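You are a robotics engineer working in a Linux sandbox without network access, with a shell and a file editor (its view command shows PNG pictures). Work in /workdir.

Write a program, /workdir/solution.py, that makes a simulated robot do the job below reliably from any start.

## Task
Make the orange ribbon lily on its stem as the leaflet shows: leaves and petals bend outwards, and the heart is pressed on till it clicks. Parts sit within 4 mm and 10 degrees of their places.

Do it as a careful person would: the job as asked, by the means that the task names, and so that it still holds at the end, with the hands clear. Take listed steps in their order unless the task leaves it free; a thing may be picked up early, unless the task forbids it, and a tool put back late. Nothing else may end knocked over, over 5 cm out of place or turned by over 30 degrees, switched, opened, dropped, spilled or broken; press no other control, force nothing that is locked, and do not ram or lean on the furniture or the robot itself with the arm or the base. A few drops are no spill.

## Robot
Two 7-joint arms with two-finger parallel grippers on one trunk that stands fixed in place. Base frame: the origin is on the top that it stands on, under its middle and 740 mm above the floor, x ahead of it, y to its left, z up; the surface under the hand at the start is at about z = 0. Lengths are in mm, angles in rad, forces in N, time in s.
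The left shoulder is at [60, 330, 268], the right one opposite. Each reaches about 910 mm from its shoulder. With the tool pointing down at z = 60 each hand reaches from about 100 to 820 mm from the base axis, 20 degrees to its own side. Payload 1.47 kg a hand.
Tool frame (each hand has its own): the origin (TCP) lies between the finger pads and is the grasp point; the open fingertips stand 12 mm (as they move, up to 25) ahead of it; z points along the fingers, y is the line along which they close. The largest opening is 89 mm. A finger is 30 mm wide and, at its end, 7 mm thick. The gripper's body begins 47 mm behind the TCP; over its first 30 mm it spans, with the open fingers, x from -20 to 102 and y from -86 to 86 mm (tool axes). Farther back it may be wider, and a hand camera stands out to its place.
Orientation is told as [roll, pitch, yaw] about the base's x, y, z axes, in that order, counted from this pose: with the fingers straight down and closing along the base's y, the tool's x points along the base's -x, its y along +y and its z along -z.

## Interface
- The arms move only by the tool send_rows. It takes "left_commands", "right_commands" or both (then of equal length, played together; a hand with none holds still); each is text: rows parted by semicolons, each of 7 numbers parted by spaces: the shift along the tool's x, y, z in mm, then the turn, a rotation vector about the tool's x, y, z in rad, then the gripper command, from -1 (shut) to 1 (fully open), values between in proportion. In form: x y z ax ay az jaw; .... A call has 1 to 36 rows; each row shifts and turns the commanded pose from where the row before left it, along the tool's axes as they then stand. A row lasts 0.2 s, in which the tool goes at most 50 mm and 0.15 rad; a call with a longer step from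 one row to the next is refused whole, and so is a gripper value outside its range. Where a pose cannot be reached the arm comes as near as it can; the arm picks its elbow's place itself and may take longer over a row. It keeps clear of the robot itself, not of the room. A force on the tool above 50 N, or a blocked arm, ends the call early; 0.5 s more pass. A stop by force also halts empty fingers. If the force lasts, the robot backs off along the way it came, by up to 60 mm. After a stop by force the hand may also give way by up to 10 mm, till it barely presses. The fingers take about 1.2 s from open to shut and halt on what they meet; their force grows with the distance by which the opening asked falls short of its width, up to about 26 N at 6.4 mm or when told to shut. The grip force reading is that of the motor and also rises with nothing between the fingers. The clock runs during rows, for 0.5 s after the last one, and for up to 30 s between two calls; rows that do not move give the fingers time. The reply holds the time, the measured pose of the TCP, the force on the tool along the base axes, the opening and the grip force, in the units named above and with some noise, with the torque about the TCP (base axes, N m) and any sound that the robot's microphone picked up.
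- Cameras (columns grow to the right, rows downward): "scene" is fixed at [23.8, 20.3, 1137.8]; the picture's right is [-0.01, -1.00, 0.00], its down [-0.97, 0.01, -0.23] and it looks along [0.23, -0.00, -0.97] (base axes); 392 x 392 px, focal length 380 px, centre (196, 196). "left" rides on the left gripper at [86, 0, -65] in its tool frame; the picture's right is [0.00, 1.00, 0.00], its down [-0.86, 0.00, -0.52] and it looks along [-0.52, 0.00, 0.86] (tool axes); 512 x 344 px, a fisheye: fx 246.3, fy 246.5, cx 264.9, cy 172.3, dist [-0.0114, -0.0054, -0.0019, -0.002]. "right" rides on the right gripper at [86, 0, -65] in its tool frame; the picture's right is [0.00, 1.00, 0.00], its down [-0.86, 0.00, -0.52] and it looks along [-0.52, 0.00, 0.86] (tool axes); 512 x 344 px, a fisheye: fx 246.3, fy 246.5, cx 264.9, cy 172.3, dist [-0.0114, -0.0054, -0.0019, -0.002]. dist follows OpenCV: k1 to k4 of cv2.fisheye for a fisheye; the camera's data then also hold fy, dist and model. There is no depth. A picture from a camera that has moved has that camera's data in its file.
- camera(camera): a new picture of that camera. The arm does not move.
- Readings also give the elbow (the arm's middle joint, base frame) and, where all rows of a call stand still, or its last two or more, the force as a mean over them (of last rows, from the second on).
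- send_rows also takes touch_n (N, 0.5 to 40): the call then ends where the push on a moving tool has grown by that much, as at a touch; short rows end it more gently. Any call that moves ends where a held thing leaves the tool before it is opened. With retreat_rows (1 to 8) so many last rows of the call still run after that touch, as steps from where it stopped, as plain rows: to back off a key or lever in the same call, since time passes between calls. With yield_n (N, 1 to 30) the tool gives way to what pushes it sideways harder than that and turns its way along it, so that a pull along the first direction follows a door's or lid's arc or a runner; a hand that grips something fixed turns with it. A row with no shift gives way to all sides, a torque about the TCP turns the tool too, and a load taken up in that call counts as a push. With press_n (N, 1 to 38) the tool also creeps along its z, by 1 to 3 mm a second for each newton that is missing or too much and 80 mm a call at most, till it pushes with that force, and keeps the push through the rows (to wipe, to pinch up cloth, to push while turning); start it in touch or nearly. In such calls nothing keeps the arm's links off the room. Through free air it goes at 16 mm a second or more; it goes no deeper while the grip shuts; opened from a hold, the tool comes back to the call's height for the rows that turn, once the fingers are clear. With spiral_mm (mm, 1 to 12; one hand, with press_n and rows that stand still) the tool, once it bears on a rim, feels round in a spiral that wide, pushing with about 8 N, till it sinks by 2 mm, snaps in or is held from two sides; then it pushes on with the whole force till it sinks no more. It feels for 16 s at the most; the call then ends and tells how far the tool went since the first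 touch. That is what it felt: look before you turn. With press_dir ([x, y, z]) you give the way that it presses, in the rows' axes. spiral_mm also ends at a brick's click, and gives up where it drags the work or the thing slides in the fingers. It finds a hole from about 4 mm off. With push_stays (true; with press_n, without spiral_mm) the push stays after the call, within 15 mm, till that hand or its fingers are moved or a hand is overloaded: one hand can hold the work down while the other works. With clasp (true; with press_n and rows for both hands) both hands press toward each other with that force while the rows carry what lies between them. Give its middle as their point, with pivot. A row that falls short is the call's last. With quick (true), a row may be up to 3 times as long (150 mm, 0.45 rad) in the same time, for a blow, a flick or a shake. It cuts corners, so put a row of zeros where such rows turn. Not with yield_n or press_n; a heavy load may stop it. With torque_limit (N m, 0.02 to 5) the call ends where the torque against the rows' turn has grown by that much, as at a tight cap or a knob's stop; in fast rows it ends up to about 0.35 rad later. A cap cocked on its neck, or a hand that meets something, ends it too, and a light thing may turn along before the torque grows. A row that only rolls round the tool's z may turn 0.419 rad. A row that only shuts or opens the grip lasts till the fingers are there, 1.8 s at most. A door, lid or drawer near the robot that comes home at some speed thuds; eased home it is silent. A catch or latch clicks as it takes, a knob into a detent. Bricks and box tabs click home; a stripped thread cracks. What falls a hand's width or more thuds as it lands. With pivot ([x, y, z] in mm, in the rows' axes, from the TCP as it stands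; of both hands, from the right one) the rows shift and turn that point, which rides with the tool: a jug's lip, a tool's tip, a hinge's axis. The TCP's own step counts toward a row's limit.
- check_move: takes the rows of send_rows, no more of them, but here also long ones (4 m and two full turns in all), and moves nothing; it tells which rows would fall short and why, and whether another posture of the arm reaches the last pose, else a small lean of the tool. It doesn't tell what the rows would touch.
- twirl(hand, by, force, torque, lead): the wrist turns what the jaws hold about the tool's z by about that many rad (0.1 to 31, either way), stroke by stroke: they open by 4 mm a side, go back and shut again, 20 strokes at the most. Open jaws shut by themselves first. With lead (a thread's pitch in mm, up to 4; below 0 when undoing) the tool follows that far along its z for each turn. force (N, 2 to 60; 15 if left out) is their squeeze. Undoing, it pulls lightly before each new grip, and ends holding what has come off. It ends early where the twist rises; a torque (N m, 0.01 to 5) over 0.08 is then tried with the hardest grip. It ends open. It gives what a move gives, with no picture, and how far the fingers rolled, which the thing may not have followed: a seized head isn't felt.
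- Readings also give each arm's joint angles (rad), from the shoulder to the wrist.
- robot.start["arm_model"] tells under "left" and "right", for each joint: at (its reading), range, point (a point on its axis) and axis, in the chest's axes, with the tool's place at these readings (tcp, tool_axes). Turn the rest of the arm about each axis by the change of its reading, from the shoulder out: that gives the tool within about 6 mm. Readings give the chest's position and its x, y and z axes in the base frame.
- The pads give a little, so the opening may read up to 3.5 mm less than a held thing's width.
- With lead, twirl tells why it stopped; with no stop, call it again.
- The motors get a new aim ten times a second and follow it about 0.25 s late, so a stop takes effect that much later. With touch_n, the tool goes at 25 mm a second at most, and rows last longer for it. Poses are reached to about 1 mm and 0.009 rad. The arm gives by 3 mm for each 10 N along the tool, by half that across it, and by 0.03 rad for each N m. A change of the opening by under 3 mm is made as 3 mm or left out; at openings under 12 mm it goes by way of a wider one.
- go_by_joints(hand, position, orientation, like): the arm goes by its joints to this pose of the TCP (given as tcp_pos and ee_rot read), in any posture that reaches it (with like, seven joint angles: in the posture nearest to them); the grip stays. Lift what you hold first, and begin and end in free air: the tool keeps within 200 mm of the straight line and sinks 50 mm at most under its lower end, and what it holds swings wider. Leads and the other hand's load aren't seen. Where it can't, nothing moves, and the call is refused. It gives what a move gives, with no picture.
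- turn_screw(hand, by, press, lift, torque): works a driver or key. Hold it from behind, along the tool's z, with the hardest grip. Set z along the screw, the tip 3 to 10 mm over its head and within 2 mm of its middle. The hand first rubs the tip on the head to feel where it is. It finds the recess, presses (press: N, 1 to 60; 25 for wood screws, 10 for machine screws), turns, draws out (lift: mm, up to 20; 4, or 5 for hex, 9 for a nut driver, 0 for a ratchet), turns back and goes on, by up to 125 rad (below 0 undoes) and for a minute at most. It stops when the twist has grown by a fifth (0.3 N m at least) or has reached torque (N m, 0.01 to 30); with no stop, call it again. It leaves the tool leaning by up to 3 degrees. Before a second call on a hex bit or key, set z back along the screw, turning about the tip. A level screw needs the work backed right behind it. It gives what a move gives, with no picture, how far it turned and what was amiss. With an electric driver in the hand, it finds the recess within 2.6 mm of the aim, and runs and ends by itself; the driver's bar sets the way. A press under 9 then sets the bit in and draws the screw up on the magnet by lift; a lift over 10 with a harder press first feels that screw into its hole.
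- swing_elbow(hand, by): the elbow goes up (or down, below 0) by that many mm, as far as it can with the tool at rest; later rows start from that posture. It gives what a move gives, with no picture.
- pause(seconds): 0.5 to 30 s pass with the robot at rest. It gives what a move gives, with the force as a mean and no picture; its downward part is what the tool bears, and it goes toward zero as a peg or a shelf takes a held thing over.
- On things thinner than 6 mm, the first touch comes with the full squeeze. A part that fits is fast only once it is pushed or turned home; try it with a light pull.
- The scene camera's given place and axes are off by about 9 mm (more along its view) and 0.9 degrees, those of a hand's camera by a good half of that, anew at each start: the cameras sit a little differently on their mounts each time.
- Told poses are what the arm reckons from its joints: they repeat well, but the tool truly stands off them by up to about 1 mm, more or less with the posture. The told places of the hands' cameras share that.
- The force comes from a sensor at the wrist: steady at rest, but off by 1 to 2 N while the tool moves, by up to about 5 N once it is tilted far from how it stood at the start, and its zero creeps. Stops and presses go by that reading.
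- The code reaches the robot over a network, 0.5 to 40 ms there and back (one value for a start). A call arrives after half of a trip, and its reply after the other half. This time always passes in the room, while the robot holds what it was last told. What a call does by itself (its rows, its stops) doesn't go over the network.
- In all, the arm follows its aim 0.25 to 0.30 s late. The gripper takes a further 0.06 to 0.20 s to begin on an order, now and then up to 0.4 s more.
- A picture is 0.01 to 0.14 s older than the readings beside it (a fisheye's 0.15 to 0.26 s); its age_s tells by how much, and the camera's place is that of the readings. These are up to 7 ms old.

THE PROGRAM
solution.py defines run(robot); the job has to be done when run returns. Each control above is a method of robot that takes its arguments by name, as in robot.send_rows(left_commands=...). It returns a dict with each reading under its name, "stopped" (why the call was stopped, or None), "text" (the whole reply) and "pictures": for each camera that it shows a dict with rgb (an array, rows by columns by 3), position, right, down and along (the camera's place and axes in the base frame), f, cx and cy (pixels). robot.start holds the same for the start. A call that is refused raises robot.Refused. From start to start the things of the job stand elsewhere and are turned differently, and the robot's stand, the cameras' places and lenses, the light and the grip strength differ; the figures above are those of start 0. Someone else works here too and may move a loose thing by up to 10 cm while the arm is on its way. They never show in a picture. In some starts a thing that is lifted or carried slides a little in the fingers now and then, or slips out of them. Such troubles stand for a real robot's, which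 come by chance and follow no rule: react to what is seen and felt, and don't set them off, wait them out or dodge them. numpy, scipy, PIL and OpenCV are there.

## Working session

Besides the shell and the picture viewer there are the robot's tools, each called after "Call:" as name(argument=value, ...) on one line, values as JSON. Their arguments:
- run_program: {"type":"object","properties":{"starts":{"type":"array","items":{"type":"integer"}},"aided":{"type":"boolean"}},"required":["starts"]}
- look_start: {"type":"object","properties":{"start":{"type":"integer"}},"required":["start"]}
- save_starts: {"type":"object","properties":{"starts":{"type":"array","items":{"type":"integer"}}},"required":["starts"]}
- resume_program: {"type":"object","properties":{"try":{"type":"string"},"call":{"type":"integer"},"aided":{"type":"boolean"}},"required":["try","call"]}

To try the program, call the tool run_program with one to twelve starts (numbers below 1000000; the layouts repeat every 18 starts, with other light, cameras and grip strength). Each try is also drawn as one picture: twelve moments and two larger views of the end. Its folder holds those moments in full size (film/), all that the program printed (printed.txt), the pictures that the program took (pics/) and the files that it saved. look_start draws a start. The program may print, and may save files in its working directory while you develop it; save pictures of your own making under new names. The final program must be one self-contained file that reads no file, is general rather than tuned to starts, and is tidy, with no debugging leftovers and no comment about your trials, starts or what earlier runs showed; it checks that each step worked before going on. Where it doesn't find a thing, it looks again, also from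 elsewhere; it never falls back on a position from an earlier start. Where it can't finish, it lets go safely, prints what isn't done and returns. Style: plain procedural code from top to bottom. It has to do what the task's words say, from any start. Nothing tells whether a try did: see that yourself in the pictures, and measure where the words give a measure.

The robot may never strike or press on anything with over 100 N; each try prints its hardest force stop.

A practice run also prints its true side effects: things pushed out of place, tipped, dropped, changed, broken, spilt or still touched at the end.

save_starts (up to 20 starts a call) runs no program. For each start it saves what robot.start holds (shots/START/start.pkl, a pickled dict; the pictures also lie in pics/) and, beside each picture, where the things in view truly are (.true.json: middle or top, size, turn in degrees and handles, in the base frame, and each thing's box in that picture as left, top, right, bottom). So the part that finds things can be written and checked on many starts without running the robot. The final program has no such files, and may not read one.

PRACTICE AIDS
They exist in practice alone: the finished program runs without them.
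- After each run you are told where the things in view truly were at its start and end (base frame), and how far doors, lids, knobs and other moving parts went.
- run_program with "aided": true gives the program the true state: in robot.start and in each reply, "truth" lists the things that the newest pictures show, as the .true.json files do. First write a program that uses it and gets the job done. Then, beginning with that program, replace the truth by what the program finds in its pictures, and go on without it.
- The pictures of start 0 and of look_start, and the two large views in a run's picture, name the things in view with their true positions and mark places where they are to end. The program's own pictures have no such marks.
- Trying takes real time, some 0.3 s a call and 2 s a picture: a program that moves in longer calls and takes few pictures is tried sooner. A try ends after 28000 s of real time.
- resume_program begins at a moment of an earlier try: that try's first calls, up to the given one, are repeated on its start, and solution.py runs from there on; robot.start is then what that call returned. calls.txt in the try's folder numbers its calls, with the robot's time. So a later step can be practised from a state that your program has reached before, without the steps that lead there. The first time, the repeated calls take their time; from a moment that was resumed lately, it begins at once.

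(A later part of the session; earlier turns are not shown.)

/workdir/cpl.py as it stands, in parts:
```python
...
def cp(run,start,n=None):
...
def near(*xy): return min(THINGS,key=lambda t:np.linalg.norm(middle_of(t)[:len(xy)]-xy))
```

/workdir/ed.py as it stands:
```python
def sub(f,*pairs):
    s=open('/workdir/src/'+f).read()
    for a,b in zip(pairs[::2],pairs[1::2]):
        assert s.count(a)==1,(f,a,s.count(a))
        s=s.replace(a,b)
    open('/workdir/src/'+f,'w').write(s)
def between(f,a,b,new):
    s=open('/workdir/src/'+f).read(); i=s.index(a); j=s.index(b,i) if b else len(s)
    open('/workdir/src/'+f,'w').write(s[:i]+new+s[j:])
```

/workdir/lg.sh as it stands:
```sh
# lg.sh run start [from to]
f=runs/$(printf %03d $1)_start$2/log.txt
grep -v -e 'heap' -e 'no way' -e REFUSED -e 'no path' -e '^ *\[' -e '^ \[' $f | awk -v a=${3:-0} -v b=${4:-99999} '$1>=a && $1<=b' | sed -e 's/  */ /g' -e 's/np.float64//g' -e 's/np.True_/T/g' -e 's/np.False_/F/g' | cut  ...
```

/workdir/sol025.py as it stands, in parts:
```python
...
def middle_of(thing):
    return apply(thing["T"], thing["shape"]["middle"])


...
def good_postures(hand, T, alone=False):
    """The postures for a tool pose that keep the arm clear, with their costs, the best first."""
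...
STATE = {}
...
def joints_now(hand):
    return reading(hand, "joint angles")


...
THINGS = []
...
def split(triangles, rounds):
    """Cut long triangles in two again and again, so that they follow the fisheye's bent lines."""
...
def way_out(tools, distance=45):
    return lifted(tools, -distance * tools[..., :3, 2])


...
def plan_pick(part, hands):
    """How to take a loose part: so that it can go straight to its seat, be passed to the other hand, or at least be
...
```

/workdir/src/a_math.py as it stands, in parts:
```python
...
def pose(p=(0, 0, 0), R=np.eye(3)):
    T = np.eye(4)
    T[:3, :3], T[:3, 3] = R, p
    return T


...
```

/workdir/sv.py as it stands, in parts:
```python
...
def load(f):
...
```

```bash
cd /workdir; grep -n "def inverse" -A4 src/a_math.py; python - <<'EOF'
import pickle,glob,numpy as np
for r in ('025_start24','025_start20','025_start30','016_start0','016_start1','016_start7'):
    o=[]
    for f in sorted(glob.glob(f'runs/{r}/cp/*.pkl')):
        R=pickle.load(open(f,'rb'))[2][0]['T'][:3,:3]; o.append(f"{int(f[-9:-4])}:{abs(R.T@R-np.eye(3)).max():.0e}")
    print(r,*o[8:20])
EOF
```

```text
41:def inverse(T):
42-    return pose(-T[:3, :3].T @ T[:3, 3], T[:3, :3].T)
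43-
44-
45-def apply(T, points):
025_start24 831:5e-08 909:5e-07 980:4e-06 1093:4e-05 1159:4e-04 1309:3e-03 1433:3e-02 1565:3e-01 1581:3e-01 1644:5e-01 1656:5e-01 1667:5e-01
025_start20 799:3e-08 870:3e-07 950:3e-06 1053:2e-05 1131:2e-04 1143:2e-04 1252:2e-03 1379:5e-02 1436:1e-01 1442:1e-01 1448:1e-01 1452:1e-01
025_start30 816:5e-08 893:4e-07 976:4e-06 1006:4e-06 1077:4e-05 1172:3e-04 1299:3e-03 1407:3e-03 1419:3e-03 1503:8e-02 1628:3e-01 1639:3e-01
016_start0 1013:5e-15 1101:5e-15 1259:5e-15 1283:5e-15 1357:5e-15 1379:5e-15 1404:5e-15 1514:5e-15 1623:5e-15 1744:5e-15 1808:5e-15 1887:5e-15
016_start1 775:2e-15 844:2e-15 918:2e-15 991:2e-15 1068:2e-15 1178:2e-15 1435:2e-14 1502:2e-14 1789:1e-13 1941:3e-13 1950:3e-13 2096:5e-13
016_start7 712:1e-15 827:3e-15 907:3e-15 975:3e-15 1007:3e-15 1131:3e-15 1144:3e-15 1223:5e-15 1442:2e-14 1614:4e-14 1821:2e-13 1887:2e-13
```

```bash
cd /workdir; python - <<'EOF'
from ed import *
sub('a_math.py','    return pose(-T[:3, :3].T @ T[:3, 3], T[:3, :3].T)','    return np.linalg.inv(T)')
EOF
cat > sm.py <<'EOF'
# one line per round
import sys,re,glob
run=int(sys.argv[1]); starts=sys.argv[2:] or sorted((f.split('start')[1].split('/')[0] for f in glob.glob(f'runs/{run:03d}_start*/log.txt')),key=int)
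for s in starts:
    s,_,lim=s.partition(':'); out=[]; cur=None
    for l in open(f'runs/{run:03d}_start{s}/log.txt'):
        w=l.replace('np.float64','').split()
        if len(w)<3 or not w[0].isdigit():
            if 'Error' in l: out.append(l.strip()[:80])
            continue
        k=w[2]
        if k in('PART','STOCK'):
            if lim and int(w[0])>int(lim): break
            out.append(f"\n {w[0]} "+(''.join(x[0] for x in w[3:5]).replace('[','')+('^' if 'slot' in w else '') if k=='PART' else 'STOCK')); first=True
        elif not out: continue
        elif k=='refit':
            v=float(re.search(r' (\d\.\d+) \[',l).group(1))
            if v<=.6: out.append(f'refit{v}')
        elif k=='plan' and w[3]=='None': out.append('noplan')
        elif k=='touched': out.append('t')
        elif k=='take': out.append('HO' if w[5]!='None' else 'noHO')
        elif k=='STOPPED': out.append('STOP('+('touch' if 'touch' in l else 'left' if 'left the' in l else l.split(':')[1][:25])+')')
        elif k=='SLIPPED': out.append('SLIP')
        elif k=='HOLDS': out.append('FAST')
        elif k=='SOUND': out.append(l.split('heard: ')[-1].strip("']\n"))
        elif k=='still':
            v=float(re.search(r' (\d\.\d+) \[',l).group(1))
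            if v<=.4: out.append(f'gone:{w[4]}{v}')
        elif k=='register' and float(w[4])<=.45: out.append('reg'+w[4])
        elif k=='measure' and (float(w[4])<.5 or float(w[5])<.3): out.append(f'meas{w[4]}/{w[5]}')
        elif k=='no' and w[3]=='room': out.append('noroom')
        elif k=='no' and w[3]=='way' and w[5]!='look_at': out.append('noway:'+w[5])
        elif k=='feel': out.append('f')
        elif k=='occupant':
            m=re.search(r' (\d\.\d+) (\d+) (\w+)',l); out.append(m.group(1)[1:]+('' if m.group(3)=='True' else 'OUT'))
        elif k=='follow': out.append('FOLLOW')
        elif k=='laid': out.append('laid')
        elif k=='sliding': out.append('slide')
    rounds=' '.join(out).split('\n')
    clean=[r for r in rounds if re.fullmatch(r' \d+ \w+\^? (t )?(HO )?(t )?f (f )?\.(5[6-9]|[6-9]\d?) ?',r)]
    print('==',s,'clean',len(clean),'|'+'|'.join(r for r in rounds if r.strip() and r not in clean))
EOF
python sm.py 25 20:1252 21 22 24:1309 25 26:1479 27:1500 29:1400 30:1299 31 32:1300
```

```text
== 20 clean 9 | 252 sl HO gone:short0.17 f .81 | 624 wp gone:flower0.0 f f .93 | 870 wp noroom STOP(left) thud SLIP | 1131 wp refit0.0 | 1143 STOCK .77 .83 .73 .79 .75 .68 .87 .85 .71 .12 | 1252 wp HO f .91OUT .88OUT
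== 21 clean 11 | 542 sr f .4 .74 | 1168 up noway:grip | 1198 up t
== 22 clean 3 | 249 sl STOP( the force on the tool ch) | 340 sl gone:short0.37 | 358 sl gone:short0.39 | 374 sl STOP( the force on the tool ch) | 391 sl STOP( the force on the tool ch) | 408 sl STOP( the force on the tool ch) | 426 sl STOP( the force on the tool ch) | 444 sl STOP( the force on the tool ch) | 461 sl STOP( the force on the tool ch) | 480 sl STOP( the force on the tool ch) | 497 sl gone:short0.38 | 513 sl STOP( the force on the tool ch) | 531 sl STOP( the force on the tool ch) | 548 sl gone:short0.37 | 564 sl STOP( the force on the tool ch)
== 24 clean 10 | 261 sl HO gone:short0.36 HO f .78 | 477 lr f f f .79 | 1159 up HO gone:upright0.12 HO f reg0.42 .73 | 1309 up t HO f .58OUT reg0.35 .43OUT
== 25 clean 10 | 79 ll HO gone:flower0.22 reg0.18 FOLLOW f f .73 | 547 sr f .48 .69 | 663 wp noway:grip | 682 wp gone:flower0.0 f .85 | 1075 wp noway:grip | 1348 up HO f reg0.27 .73 | 1465 up^ gone:flower0.27 reg0.32 FOLLOW gone:flower0.22 reg0.22 FOLLOW gone:flower0.19 reg0.2 FOLLOW gone:flower0.13 reg0.21 FOLLOW laid | 1606 up^
== 26 clean 11 | 619 wp noplan slide | 713 wp STOP(left) SLIP | 929 wp^ f .39 .9 | 1017 wp STOP( the force on the tool ch) | 1165 wp HO STOP(left) thud, thud SLIP | 1242 wp refit0.23 | 1258 STOCK .82 .87 .86 .78 .81 .7 .87 .83 .71 .1 | 1479 up noHO noHO noHO laid
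== 27 clean 11 | 264 sl STOP(left) SLIP | 294 sl^ f .38 .68 | 379 sl HO gone:short0.36 HO f .71 | 1205 up refit0.57 refit0.34 HO f .88 | 1472 up^ reg0.43 f reg0.25 .62 reg0.24 .7
== 29 clean 13 | 253 sl HO gone:short0.2 HO f .55 | 1338 up^ f .75OUT reg0.31 .72OUT
== 30 clean 9 | 258 sl HO gone:short0.28 HO f .75 | 731 wp gone:flower0.0 f .89 | 816 wp gone:flower0.17 f .9 | 976 wp STOP(left) SLIP | 1172 up HO gone:upright0.25 HO f .82 | 1299 up noHO noway:<genexpr> noHO noHO laid
== 31 clean 11 | 266 sl STOP(left) SLIP | 580 sr f .51 .65 | 1168 up HO gone:upright0.28 HO f .87 | 1296 up HO f .59 .62 | 1416 up^ gone:flower0.27 reg0.27 FOLLOW gone:flower0.2 reg0.19 FOLLOW gone:flower0.12
== 32 clean 10 | 448 lr gone:large0.13 | 755 wp gone:flower0.25 f .83 | 857 wp noway:grip | 950 wp gone:flower0.31 f .92 | 1121 wp noway:grip | 1134 wp noway:grip | 1147 wp noway:grip | 1160 wp noway:grip | 1298 up noway:grip
```

```bash
cd /workdir; sh lg.sh 25 22 249 392 200; ls runs/025_start22/shots | head -20 | tr '\n' ' '; python sv.py 70 260 25/22:$(ls runs/025_start22/shots | awk -F_ '$1>249{print $1+0; exit}')r
```

```text
 249 744 register 2 0.77 [ 0.12 0.01 -0.21] 0.1
 249 744 occupant long leaf 0.86 270 True [-0.27 -0.03 0.66] [-0.82 3.97 0.17]
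 249 744 PART short leaf [503.91 -73.37 3.43] 0
 264 779 rack 0.86 [2.43 1.37 0.74]
 264 779 refit short leaf 0.87 [1.31 0.35] [504.63 -72.7 4.31]
 264 779 above 0.74
 264 795 plan ('right', False, (9.5), (6.6), array([ 0., -0., -1.]))
 270 801 still there short leaf 0.9 [146. 157.] [-0.13 0.24 -0.52]
 271 802 STOPPED send_rows stopped in row 4 (right hand): the force on the tool changed by as much as was asked; the commanded pose now lies on the row's line, as far 
 272 802 PART short leaf [418.5 -77.14 24.32] slot 0
 288 837 rack 0.77 [ 0. -0.68 0.1 ]
 288 847 refit short leaf 0.82 [1.91 1.85] [416.66 -78.36 25.52]
 288 847 above 0.83
 288 850 plan ('left', True, (4.4), (20.2), array([-0.07, -0. , -1. ]))
 293 855 still there short leaf 0.88 [72. 77.] [ 0.27 -1.22 0.42]
 298 858 at grasp [ 0.12 0.42 -0.74] [-0.23 -0.03 0.2 ] 27.3 27.0
 299 860 gripped [-0.37 0.14 0.33] 20.7 20.2 27.5
 302 863 holding left 20.7 True 0.9
 308 870 still there flower 0.85 [ 934. 1092.] [ 0.08 0.41 -1.37]
 319 891 register 3 0.82 [ 0.34 -0.07 -0.62] 0.2
 319 891 held 0.76 [ 1.29 -1.11 0.46] 2.3
 319 893 measure 3 0.75 0.81 part [-0.06 0.56 0.16] 0.4 seat [ 0.02 0.07 -0.07] 0.2
 336 905 feel 0 0 0 16 0.0 0.1 13.1 0.0 0.0 0.0|0.0 -0.2 0.5 0.5 -0.1 2.3|-0.1 -0.1 0.4 0.8 0.9 5.1
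 336 905 before release [ 0.07 -0.13 0.39] [-0.56 1.03 5.14] 20.7
 337 906 released [0.01 0.01 0.17] 25.5
 340 909 register 2 0.82 [-0.46 -0.01 0.16] 0.3
 340 909 occupant short leaf 0.79 169 True [-0.61 0.03 0.7 ] [0.25 4.38 0.55]
 340 909 PART short leaf [504.63 -72.7 3.57] 1
 352 927 rack 0.87 [-0.13 -0.13 -0.58]
 352 930 refit short leaf 0.67 [0.59 3.54] [504.75 -73.19 2.97]
 352 930 above -0.27
 352 931 plan ('right', False, (9.6), (5.4), array([-0.1 , 0.14, -0.98]))
 357 937 still there short leaf 0.37 [ 50. 129.] [-0.36 -0.41 -0.29]
 358 937 PART short leaf [504.75 -73.19 3.24] 2
 368 955 rack 0.85 [0.1 0.88 0.1 ]
 368 961 refit short leaf 0.78 [0.48 0.54] [504.69 -72.72 3.12]
 368 961 above -0.07
 368 964 plan ('right', False, (10.2), (5.4), array([-0.11, 0.14, -0.98]))
 373 970 still there short leaf 0.39 [ 52. 127.] [-0.22 -0.85 -0.37]
 374 970 PART short leaf [504.69 -72.72 3.18] 3
 384 986 rack 0.85 [-0.1 0.19 0.36]
 384 993 refit short leaf 0.78 [0.21 0.15] [504.61 -72.65 3.42]
 384 993 above 0.2
 384 998 plan ('right', False, (15.7), (5.4), array([-0.1 , 0.14, -0.98]))
 389 1004 still there short leaf 0.86 [150. 170.] [-0.14 0.11 0.14]
 390 1006 STOPPED send_rows stopped in row 5 (right hand): the force on the tool changed by as much as was asked; the commanded pose now lies on the row's line, as far 
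 391 1006 PART short leaf [504.61 -72.65 3.23] 4
00090_refit.pkl 00122_refit.pkl 00158_measure.pkl 00182_sits.pkl 00194_refit.pkl 00228_measure.pkl 00249_sits.pkl 00264_refit.pkl 00288_refit.pkl 00319_measure.pkl 00340_sits.pkl 00352_refit.pkl 00368_refit.pkl 00384_refit.pkl 00401_refit.pkl 00419_refit.pkl 00437_refit.pkl 00454_refit.pkl 00472_refit.pkl 00490_refit.pkl 
```

View /workdir/v/a.png

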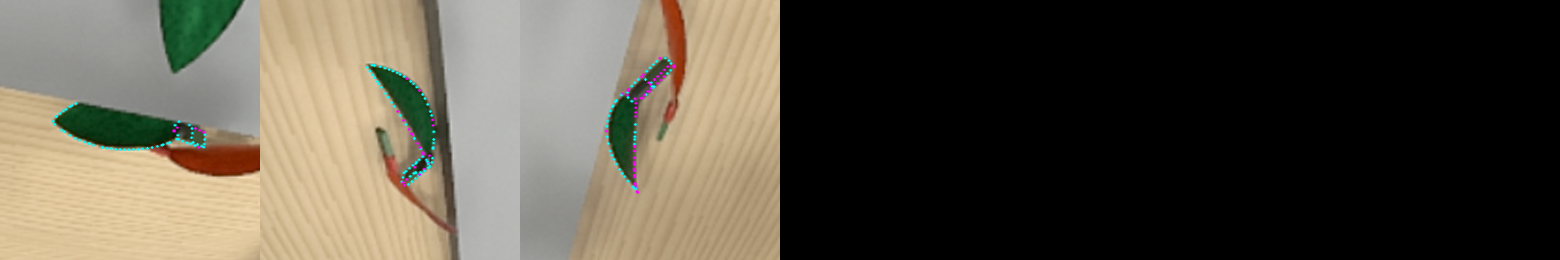

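```bash
cd /workdir; cat cpl.py; grep heap runs/025_start22/log.txt | sed -e 's/  */ /g' -e 's/np.float64//g' -e 's/array//'| cut -c1-130 | head -24; python - <<'EOF'
from cpl import *
cp(25,22,249)
for t in THINGS: print(t['kind'],middle_of(t).round(),round(t.get('support',0),2),end='; ')
EOF
```

```text
from dev import *
class R: n=0
def cp(run,start,n=None):
    fs=sorted(glob.glob(f'/workdir/runs/{run:03d}_start{start}/cp/0*.pkl')); f=fs[-1] if n is None else [f for f in fs if int(f[-9:-4])<=n][-1]
    st,reply,th,so,ar,n=pickle.load(open(f,'rb'))
    if not SHAPES: build_shapes()
    if not GRASPS: build_grasps()
    STATE.update(st); STATE.update({'reply':reply,'arm costs':{}}); THINGS[:]=[dict(t,shape=SHAPES[t['kind']]) for t in th]; SOLIDS.clear(); SOLIDS.update(so); ARMS.update(ar)
    for t in THINGS:
        if 'seat' in t: t['seat']=dict(t['seat'],base=the(t['seat']['base']['kind']))
    return n
def near(*xy): return min(THINGS,key=lambda t:np.linalg.norm(middle_of(t)[:len(xy)]-xy))
 79 221 heap 1 3017 1.0 [ 21.42 -548.76 19.98] ('wide petal', (0.41), 40, ([ 32.43, -543.05, 22.37]))
 79 227 heap 1 2721 1.0 [ 29. -464.75 16.03] ('wide petal', (0.33), 3, ([ 22.46, -458.13, 8.84]))
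 79 233 heap 1 1987 1.0 [ 32.57 -530.62 40.26] ('wide petal', (0.4), 30, ([ 15.62, -541.95, 12.18]))
 79 238 heap 1 530 1.0 [ 76.27 131.8 13.89] ('heart', (0.96), 259, ([ 84.71, 136.82, 8.59]))
 79 244 heap 1 2131 1.0 [107.02 629.22 18.2 ] ('wide petal', (0.91), 304, ([105.86, 626.14, 1.4 ]))
 79 251 heap 1 3572 1.0 [ 112.22 -457.46 24.96] ('wide petal', (0.4), 46, ([ 119.31, -458.03, 10.66]))
 79 261 heap 1 1676 1.0 [243.62 415.46 20.97] ('wide petal', (0.93), 547, ([236.77, 408.24, 8.45]))
 79 270 heap 1 1409 1.0 [ 288.14 -138.89 19.91] ('upright petal', (0.96), 512, ([ 288.05, -145.55, 13.14]))
 79 279 heap 1 1605 1.0 [342.89 490.77 42.73] ('wide petal', (0.93), 502, ([347.03, 490.02, 28.87]))
 79 289 heap 1 1828 1.0 [349.36 711.45 16.01] ('wide petal', (0.9), 512, ([354.28, 712.56, 1.44]))
 79 300 heap 1 1576 1.0 [434.41 314.25 13.95] ('wide petal', (0.91), 584, ([438.5 , 316.63, 1.36]))
 79 310 heap 1 2192 1.0 [477.56 552.5 21.17] ('wide petal', (0.89), 459, ([481.07, 556.19, 7.84]))
 79 315 heap 1 1061 1.0 [ 126.66 -433.47 31.3 ] ('upright petal', (0.36), 15, ([ 114.84, -433.52, 16.41]))
 79 317 heap 1 840 1.0 [ 53.57 -481.83 64.26] ('upright petal', (0.29), -17, ([ 50.48, -466.89, 32.56]))
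 79 321 heap 1 471 1.0 [ 39.51 -438.78 7.05] ('upright petal', (0.43), 46, ([ 37.67, -449.31, 9.53]))
 79 323 heap 1 626 1.0 [ 53.56 -550.44 61.11] ('upright petal', (0.44), 47, ([ 33.26, -546.87, 23.69]))
 79 329 heap 1 239 1.0 [325.06 -79.13 55.62] ('upright petal', (0.86), 312, ([321.97, -78.21, 37.93]))
 79 336 heap 1 213 0.92 [324.71 -21.29 54.78] ('upright petal', (0.88), 322, ([321.99, -20.49, 38.22]))
 79 343 heap 1 168 0.64 [536.51 142.76 63.87] ('upright petal', (0.31), -20, ([551.39, 132.73, 52.08]))
 79 348 heap 1 87 0.55 [499.82 -30.1 12.29] ('upright petal', (0.57), 225, ([493.98, -32.81, 9.97]))
 79 353 heap 1 31 0.38 [ 81.39 -434.35 21.6 ] ('upright petal', (0.36), 18, ([ 110.72, -436.25, 21.1 ]))
 79 356 heap 1 3 0.38 [ 59. -447. 50.] ('upright petal', (0.44), 44, ([ 40.82, -464.15, 14.56]))
 79 361 heap 1 19 0.29 [ 139.72 -459.03 67.05] ('upright petal', (0.4), 38, ([ 127.63, -446.56, 42.39]))
 79 364 heap 1 10 0.17 [ 94.74 -423.64 64.86] ('upright petal', (0.35), 8, ([ 114.64, -429.77, 33.48]))
pot [335. 201.  85.] 0.8; mixed rack [355. -50.   7.] 0.8; wide rack [355. 490.   7.] 0.69; heart [ 85. 137.   9.] 0.96; wide petal [106. 626.   2.] 0.91; wide petal [237. 408.  10.] 0.93; upright petal [ 288. -146.   13.] 0.96; wide petal [347. 490.  29.] 0.93; wide petal [354. 713.   2.] 0.9; wide petal [438. 317.   2.] 0.91; wide petal [481. 556.   9.] 0.89; upright petal [322. -79.  37.] 0.86; upright petal [322. -21.  37.] 0.88; upright petal [475. 544.  15.] 0.71; small ring [215. 348.   7.] 0.9; large ring [343. 627.  12.] 0.81; short leaf [416. -79.  24.] 0.93; long leaf [286. 218.  80.] 0.94; short leaf [504. -73.   3.] 0.88; long leaf [383. 183.  80.] 0.92; 
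```

```bash
cd /workdir; f(){ echo "== $1"; sh lg.sh 25 $1 $2 $3 165 | grep -v -e 'at grasp' -e above -e ' rack' -e released -e 'before rel' -e register -e occupant; }; f 20 870 945; f 26 619 745; f 26 1165 1241; f 27 264 293; f 30 976 1005; f 31 266 300
```

```text
== 20
 870 2019 PART wide petal [453.9 187.54 2.14] 0
 884 2037 refit wide petal 0.92 [0.41 0.64] [453.8 187.93 1.86]
 884 2038 plan ('left', True, (8.3), (29.1), array([-0.01, -0.07, -1. ]))
 890 2046 still there wide petal 0.92 [138. 145.] [-1.15 0.44 -0.66]
 896 2050 gripped [ 0.1 -0.07 0.29] 25.5 29.1 25.9
 899 2054 holding left 25.5 True 4.9
 905 2066 still there flower 0.5 [ 66. 126.] [-0.05 0.75 -0.23]
 921 2102 held 0.54 [ 3.54 -1.23 -3.42] 19.1
 921 2108 refit wide petal 0.75 [2.93 7.58] [306.58 68.29 185.56]
 921 2109 measure 3 0.75 0.62 part [ 0.09 -0.03 0.06] 0.1 seat [ 0.75 0.64 -0.05] 0.5
 921 2109 no room with this grip 1 6.455824521746714 26.26507237077168
 923 2116 STOPPED send_rows stopped in row 4 (left hand): the held thing left the tool; the commanded pose is now the measured one
 923 2116 SOUND ['heard: thud']
 942 2143 holding left 0.0 True 7.1
== 26
 619 1383 PART wide petal [193.03 348.46 -0.66] 0
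 634 1436 refit wide petal 0.86 [4.5 1.63] [193.63 348.6 3.14]
 634 1466 plan None
 641 1476 sliding [-0.87 0.5 0. ] [0.27 0.72 4.98] [1.51 2.08 4.68]
 643 1479 PART wide petal [226.96 495.6 -0.64] 0
 656 1504 refit wide petal 0.9 [3.11 0.81] [226.17 495.06 2.12]
 656 1518 plan ('left', True, (3.0), (30.5), array([-0.02, 0.08, -1. ]))
 661 1523 still there wide petal 0.92 [185. 195.] [-0.81 -0.91 0.32]
 667 1531 gripped [-0.42 -0.06 0.05] 30.4 30.5 27.4
 670 1534 holding left 30.4 True 1.6
 675 1541 still there flower 0.82 [23. 23.] [-0.32 -0.39 -0.1 ]
 690 1571 held 0.74 [-2.34 -1.06 0.13] 2.9
 690 1572 measure 3 0.75 0.66 part [-0.15 0.12 0.07] 0.1 seat [ 0.17 0.08 -0. ] 0.5
 709 1587 feel 0 0 0 16 0.2 0.1 13.6 0.1 -0.5 -0.1|0.4 0.4 0.0 -0.6 0.3 1.8|0.3 0.5 -0.4 -0.7 -0.5 3.6
 713 1593 PART wide petal [321.79 553.79 2.61] 0
 726 1621 refit wide petal 0.94 [1.02 0.5 ] [320.88 553.76 2.65]
 726 1631 plan ('left', True, (2.5), (30.5), array([ 0.03, 0.08, -1. ]))
 731 1635 still there wide petal 0.92 [185. 196.] [-0.11 -1.01 0.53]
 737 1640 gripped [0.07 0.13 0.45] 29.7 30.5 27.5
 740 1643 holding left 29.7 True 1.4
 741 1644 STOPPED go_by_joints stopped (left hand): the held thing left the tool; the commanded pose is now the measured one
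 741 1644 SLIPPED OUT wide petal [329.55 545.83 39.8 ]
 745 1647 PART wide petal [392.28 -0.87 2.3 ] 0
== 26
 1165 2426 PART wide petal [329.55 545.83 15. ] 2
 1178 2450 refit wide petal 0.81 [42.55 50.21] [299.03 560.41 4.05]
 1178 2452 plan ('left', False, (12.6), (5.2), array([ 0., -0., -1.]))
 1183 2458 still there wide petal 0.93 [213. 224.] [ 0.53 -0.7 0.46]
 1189 2462 gripped [-0.18 0.18 -0.31] 4.0 5.2 25.5
 1192 2465 holding left 4.0 False False
 1215 2538 refit wide petal 0.81 [3.38 4.91] [417.28 -86.17 132.95]
 1215 2542 take over 4.0 ((9.7), (27.3), array([ 0.05, 0.91, -0.4 ]))
 1222 2554 still there wide petal 0.83 [71. 81.] [ 0.34 -0.23 1.26]
 1228 2560 gripped [-0.13 0. 0.92] 28.1 27.3 27.4
 1230 2563 holding right 28.1 True 6.5
 1238 2579 STOPPED go_by_joints stopped (right hand): the held thing left the tool; the commanded pose is now the measured one
 1238 2579 SOUND ['heard: thud, thud']
 1238 2579 SLIPPED OUT wide petal [539.38 196.74 256.28]
== 27
 264 885 PART short leaf [ 177.26 -172.71 3.4 ] 0
 278 916 refit short leaf 0.87 [0.9 0.83] [ 177.21 -172.05 3.06]
 278 926 plan ('right', False, (8.1), (4.8), array([ 0., -0., -1.]))
 285 935 still there short leaf 0.66 [ 89. 129.] [0.06 0.08 0.21]
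 291 939 gripped [ 0.09 -0.12 0.16] 4.0 4.8 25.5
== 30
 976 1985 PART wide petal [461.37 547.46 1.8 ] 0
 987 1998 refit wide petal 0.93 [1.65 0.42] [462.33 546.42 2.42]
 987 2000 plan ('left', True, (6.6), (30.3), array([ 0.13, 0.06, -0.99]))
 992 2003 still there wide petal 0.94 [202. 209.] [ 0.22 -0.25 0.32]
 998 2007 gripped [-0.1 -0.04 0.12] 30.1 30.3 27.8
 1001 2011 holding left 30.1 True 3.6
 1002 2014 STOPPED go_by_joints stopped (left hand): the held thing left the tool; the commanded pose is now the measured one
 1002 2014 SLIPPED OUT wide petal [481.74 488.94 66.52]
== 31
 266 774 PART short leaf [ 510.87 -507.99 3.19] 0
 280 808 refit short leaf 0.83 [0.64 0.37] [ 510.43 -507.92 2.82]
 280 824 plan ('right', False, (7.8), (5.2), array([-0.12, -0.12, -0.98]))
 287 829 still there short leaf 0.89 [171. 187.] [ 0.22 -0.33 -0.05]
 293 833 gripped [-0.2 0.13 0.43] 3.9 5.2 25.7
 296 836 STOPPED send_rows stopped in row 4 (right hand): the held thing left the tool; the commanded pose is now the measured one
 296 836 SLIPPED OUT short leaf [ 510.27 -504.14 43.09]
 296 836 PART short leaf [ 411.42 -387.71 24.49] slot 0
```

```bash
cd /workdir; cat > gq.py <<'EOF'
import glob,re,sys,numpy as np
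rows=[]
for f in sorted(g for r in sys.argv[1:] for g in glob.glob(f'runs/{int(r):03d}_start*/log.txt')):
    cur=None
    for l in open(f):
        w=re.sub(r'np.float64|[(),\[\]]|array',' ',l).split()
        if len(w)<4: continue
        k=w[2]
        if k=='PART': kind=w[3][0]+w[4][0]; cur=None
        if k=='plan' and w[3]!='None': cost=float(w[5]); how='D' if w[4]=='True' else 'M'
        if k=='take' and w[5]!='None': cost=float(w[5]); how='H'
        if k=='gripped': cur=dict(f=f[5:8]+'/'+f.split('start')[1][:-8],n=w[0],kind=kind,cost=cost,how=how,d=float(w[6])-float(w[7]),ang=None); rows.append(cur)
        if cur and k=='held' and cur['ang'] is None: cur['ang']=float(w[7]); cur['sup']=float(w[3])
        if cur and k=='SLIPPED': cur['ang']=99; cur['sup']=0
R=[r for r in rows if r['how']!='M' and r['ang'] is not None and r['kind'] not in('lr','sr')]
print(len(R))
for lo,hi in ((0,3),(3,5),(5,7),(7,9),(9,30)):
    a=np.array([r['ang'] for r in R if lo<=r['cost']<hi]); print(lo,hi,len(a),'median',np.median(a) if len(a) else 0,'>6:',((a>6)&(a<99)).sum(),'slip',(a==99).sum())
for r in R:
    if r['ang']>6 or abs(r['d'])>1.5: print(r['f'],r['n'],r['kind'],r['how'],r['cost'],round(r['d'],1),r['ang'],r['sup'])
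EOF
python gq.py 25; f(){ echo "== $1"; grep -v -e heap -e '^ *\[' runs/025_start$1/log.txt | awk -v a=$2 -v b=$3 '$1>=a && $1<=b' | sed -e 's/  */ /g' -e 's/np.float64//g' | cut -c1-210; }; f 32 1121 1147
```

```text
125
0 3 22 median 1.6 >6: 2 slip 1
3 5 65 median 1.3 >6: 3 slip 0
5 7 25 median 2.3 >6: 2 slip 2
7 9 10 median 2.2 >6: 2 slip 1
9 30 3 median 1.7 >6: 0 slip 1
025/20 649 wp D 3.6 -0.8 9.6 0.78
025/20 735 wp D 3.2 -0.8 8.0 0.8
025/20 896 wp D 8.3 -3.6 99 0
025/20 1403 wp D 6.7 1.2 99 0
025/21 839 wp D 5.3 -0.4 7.9 0.81
025/24 699 wp D 7.3 -1.3 10.8 0.71
025/24 931 wp D 7.0 0.5 6.2 0.78
025/24 1044 wp H 4.5 1.9 0.3 0.84
025/26 737 wp D 2.5 -0.8 99 0
025/26 1228 wp H 9.7 0.8 99 0
025/27 833 wp D 2.9 -0.9 8.4 0.77
025/27 904 wp D 4.8 -0.9 9.5 0.8
025/29 768 wp D 2.6 -0.9 10.3 0.81
025/29 917 wp D 5.4 0.1 11.4 0.8
025/30 998 wp D 6.6 -0.2 99 0
== 32
 1121 2165 register 2 0.68 [0.44 0.3 0.41] 0.2
 1121 2165 occupant wide petal 0.87 94 True [-1.04 0.21 1.02] [ 0.77 3.41 -0.25]
 1121 2165 PART wide petal [201.16 337.2 1.92] 1
 1134 2186 rack 0.89 [-1.4 1.38 -1.65]
 1134 2186 refit wide petal 0.9 [1.57 0.59] [200.6 336.64 0.92]
 1134 2186 above -1.37
 1134 2193 plan ('left', False, (13.3), (8.0), array([-0.17, 0.05, -0.98]))
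 1134 2193 no way left grip [199.22 294.82 74.09] [-0.17 0.05 -0.98]
 1134 2193 PART wide petal [200.6 336.64 2.28] 2
 1147 2222 rack 0.85 [ 0.86 0.26 -0.57]
 1147 2222 refit wide petal 0.81 [0.71 1.63] [201.7 336.31 1.72]
 1147 2222 above -0.01
 1147 2229 plan ('left', False, (17.8), (8.0), array([-0.17, 0.05, -0.98]))
 1147 2229 no way left grip [200.01 294.6 73.02] [-0.17 0.05 -0.98]
 1147 2229 PART wide petal [201.7 336.31 1.73] 3
```

```bash
cd /workdir; cat > t16.py <<'EOF'
from cpl import *
cp(25,32,1134); p=near(201,337); STATE['arm costs']={}
plan=plan_pick(p,['left']); tool=p['T']@plan['tool']; print(plan['cost'],tool[:3,3],tool[:3,2],tool[:3,0])
for T in (tool,way_out(tool)):
    for alone in (True,False):
        j,c=good_postures('left',T,alone); print(alone,len(j)); print(np.column_stack([j,c])[:4])
print(joints_now('left'),joints_now('right'),STATE['right']['resting'])
EOF
OMP_NUM_THREADS=1 python t16.py; sed -n '/^def postures/,/^def /p' src/e_arms.py
```

```text
16.141813247249846 [200.18 318.    37.22] [-0.45 -0.28 -0.85] [ 0.27  0.86 -0.42]
True 109
[[ 0.24  0.44 -0.57  2.53 -2.69 -0.86 -2.71  3.44]
 [-1.19  0.71  1.13  2.53  2.67 -0.86 -1.54  3.6 ]
 [-1.22  0.76  1.18  2.54  2.62 -0.89 -1.48  3.61]
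 [-1.25  0.81  1.23  2.55  2.56 -0.91 -1.41  3.63]]
False 109
[[ 0.24  0.44 -0.57  2.53 -2.69 -0.86 -2.71  3.44]
 [-1.19  0.71  1.13  2.53  2.67 -0.86 -1.54  3.6 ]
 [-1.22  0.76  1.18  2.54  2.62 -0.89 -1.48  3.61]
 [-1.25  0.81  1.23  2.55  2.56 -0.91 -1.41  3.63]]
True 106
[[-1.28 -0.67  1.13  2.82  0.67  1.38  0.38  1.64]
 [-1.2  -0.58  1.04  2.83  0.6   1.32  0.45  1.67]
 [-1.09 -0.51  0.93  2.84  0.53  1.27  0.51  1.69]
 [-0.96 -0.44  0.78  2.85  0.46  1.23  0.58  1.71]]
False 106
[[-1.28 -0.67  1.13  2.82  0.67  1.38  0.38  1.64]
 [-1.2  -0.58  1.04  2.83  0.6   1.32  0.45  1.67]
 [-1.09 -0.51  0.93  2.84  0.53  1.27  0.51  1.69]
 [-0.96 -0.44  0.78  2.85  0.46  1.23  0.58  1.71]]
[ 0.3  -0.21  0.28  2.78 -0.23  1.18 -1.96] [ 0.76 -0.68 -1.01  1.81 -0.57  1.72 -2.65] [ 0.77 -0.7  -1.    1.81 -0.58  1.72 -2.64]
def postures(hand, T):
    """The joint angles that put the tool at T, in closed form for a fan of angles of the last joint."""
    arm = ARMS[hand]
    a, p = arm["axis"], arm["point"]
    G = T @ inverse(arm["tool"])
    t7 = np.linspace(*arm["range"][6], 90) - arm["at"][6]
    R6 = G[:3, :3] @ turn(-t7[:, None] * a[6])
    reach = apply(G, p[6]) + R6 @ (p[4] - p[6]) - p[1]
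    fore, upper = p[4] - p[3], p[1] - p[3]
    t4 = cone_turns(a[3], fore, upper, (fore @ fore + upper @ upper - np.sum(reach ** 2, 1)) / 2)
    keep = np.flatnonzero(np.isfinite(t4))
    t4, t7, R6, reach = t4[keep], t7[keep % 90], R6[keep % 90], unit(reach[keep % 90])
    if not len(keep):
        return np.zeros((0, 7))
    R4 = turn(t4[:, None] * a[3])
    bent = unit(R4 @ fore - upper)
    normal = unit(np.cross(bent, reach))
    R3 = turn(normal * angle_about(normal, bent, reach)[:, None])
    swing = cone_turns(reach, times(R3, R4 @ a[4]), R6 @ a[5], 0.0)
    keep = np.flatnonzero(np.isfinite(swing))
    if not len(keep):
        return np.zeros((0, 7))
    rows = keep % len(t4)
    R3 = turn(reach[rows] * swing[keep, None]) @ R3[rows]
    wrist = (R3 @ R4[rows]).transpose(0, 2, 1) @ R6[rows]
    t5 = angle_about(a[4], a[5], wrist @ a[5])
    t6 = -angle_about(a[5], a[4], a[4] @ wrist)
    t2 = np.nan_to_num(cone_turns(a[1], a[2], a[0], R3 @ a[2] @ a[0]))
    R3, R2 = np.concatenate([R3, R3]), turn(t2[:, None] * a[1])
    t1 = angle_about(a[0], R2 @ a[2], R3 @ a[2])
    t3 = -angle_about(a[2], a[0] @ R2, a[0] @ R3)
    joints = np.column_stack([t1, t2, t3, np.tile(np.column_stack([t4[rows], t5, t6, t7[rows]]), (2, 1))])
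    joints = (joints + arm["at"] + np.pi) % (2 * np.pi) - np.pi
    return joints[np.all((joints > arm["range"][:, 0]) & (joints < arm["range"][:, 1]), 1)]


def tool_poses(hand, joints):
```

```bash
cd /workdir; for a in "29 253 350" "30 258 340" "24 261 340" "31 1168 1260"; do set -- $a; sh lg.sh 25 $1 $2 $3 150 | grep -e refit -e take -e 'still there [su]' -e gripped | tail -n +4; echo; done; ls runs/025_start29/pics | head -3; ls runs/025_start29/pics | wc -l
```

```text
 297 869 refit short leaf 0.65 [ 1.68 12.09] [426.14 38.18 144.06]
 297 874 take over 6.7 ((2.6), (20.2), array([ 0.08, -0.32, -0.94]))
 304 884 still there short leaf 0.2 [14. 66.] [-0.73 -0.78 0.09]
 324 929 refit short leaf 0.77 [ 0.91 12.18] [186.08 -28.14 131.01]
 324 935 take over 6.1 ((6.3), (19.3), array([ 0. , -0.71, -0.71]))
 332 951 still there short leaf 0.48 [34. 66.] [0.1 0.08 0.03]
 338 957 gripped [-0.67 -0.81 0.99] 19.9 19.3 28.3

 308 909 refit short leaf 0.77 [1.42 5.04] [334.21 -99.42 135.69]
 308 914 take over 3.8 ((3.9), (21.5), array([ 0.64, -0.66, -0.39]))
 317 929 still there short leaf 0.28 [21. 71.] [-0.09 0.13 -0.97]
 338 967 refit short leaf 0.81 [0.81 1.68] [436.8 -83.5 148.04]
 338 974 take over 3.8 ((4.2), (21.5), array([-0.23, -0.73, -0.64]))

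 313 841 refit short leaf 0.75 [1.45 4.12] [437.71 96.86 145.35]
 313 849 take over 4.0 ((5.1), (21.5), array([-0.23, -0.71, -0.66]))
 323 868 still there short leaf 0.36 [32. 85.] [-0.29 0.71 -1.3 ]

 1216 2334 refit upright petal 0.71 [ 1.3 13.81] [434.96 161.46 156.35]
 1216 2354 take over 5.9 ((3.6), (24.5), array([ 0.03, -0.74, -0.67]))
 1221 2365 still there upright petal 0.28 [ 34. 117.] [ 0.37 0.04 -0.26]
 1235 2408 refit upright petal 0.8 [ 1.11 43.35] [435.5 156.01 159.6 ]
 1235 2425 take over 3.9 ((4.3), (23.3), array([-0.38, -0.54, -0.75]))
 1241 2439 still there upright petal 0.89 [143. 156.] [-0.94 0.06 0.08]
 1247 2446 gripped [ 0.33 -0.37 -0.09] 23.8 23.3 27.9

000_left.json
000_left.png
000_right.json
532
```

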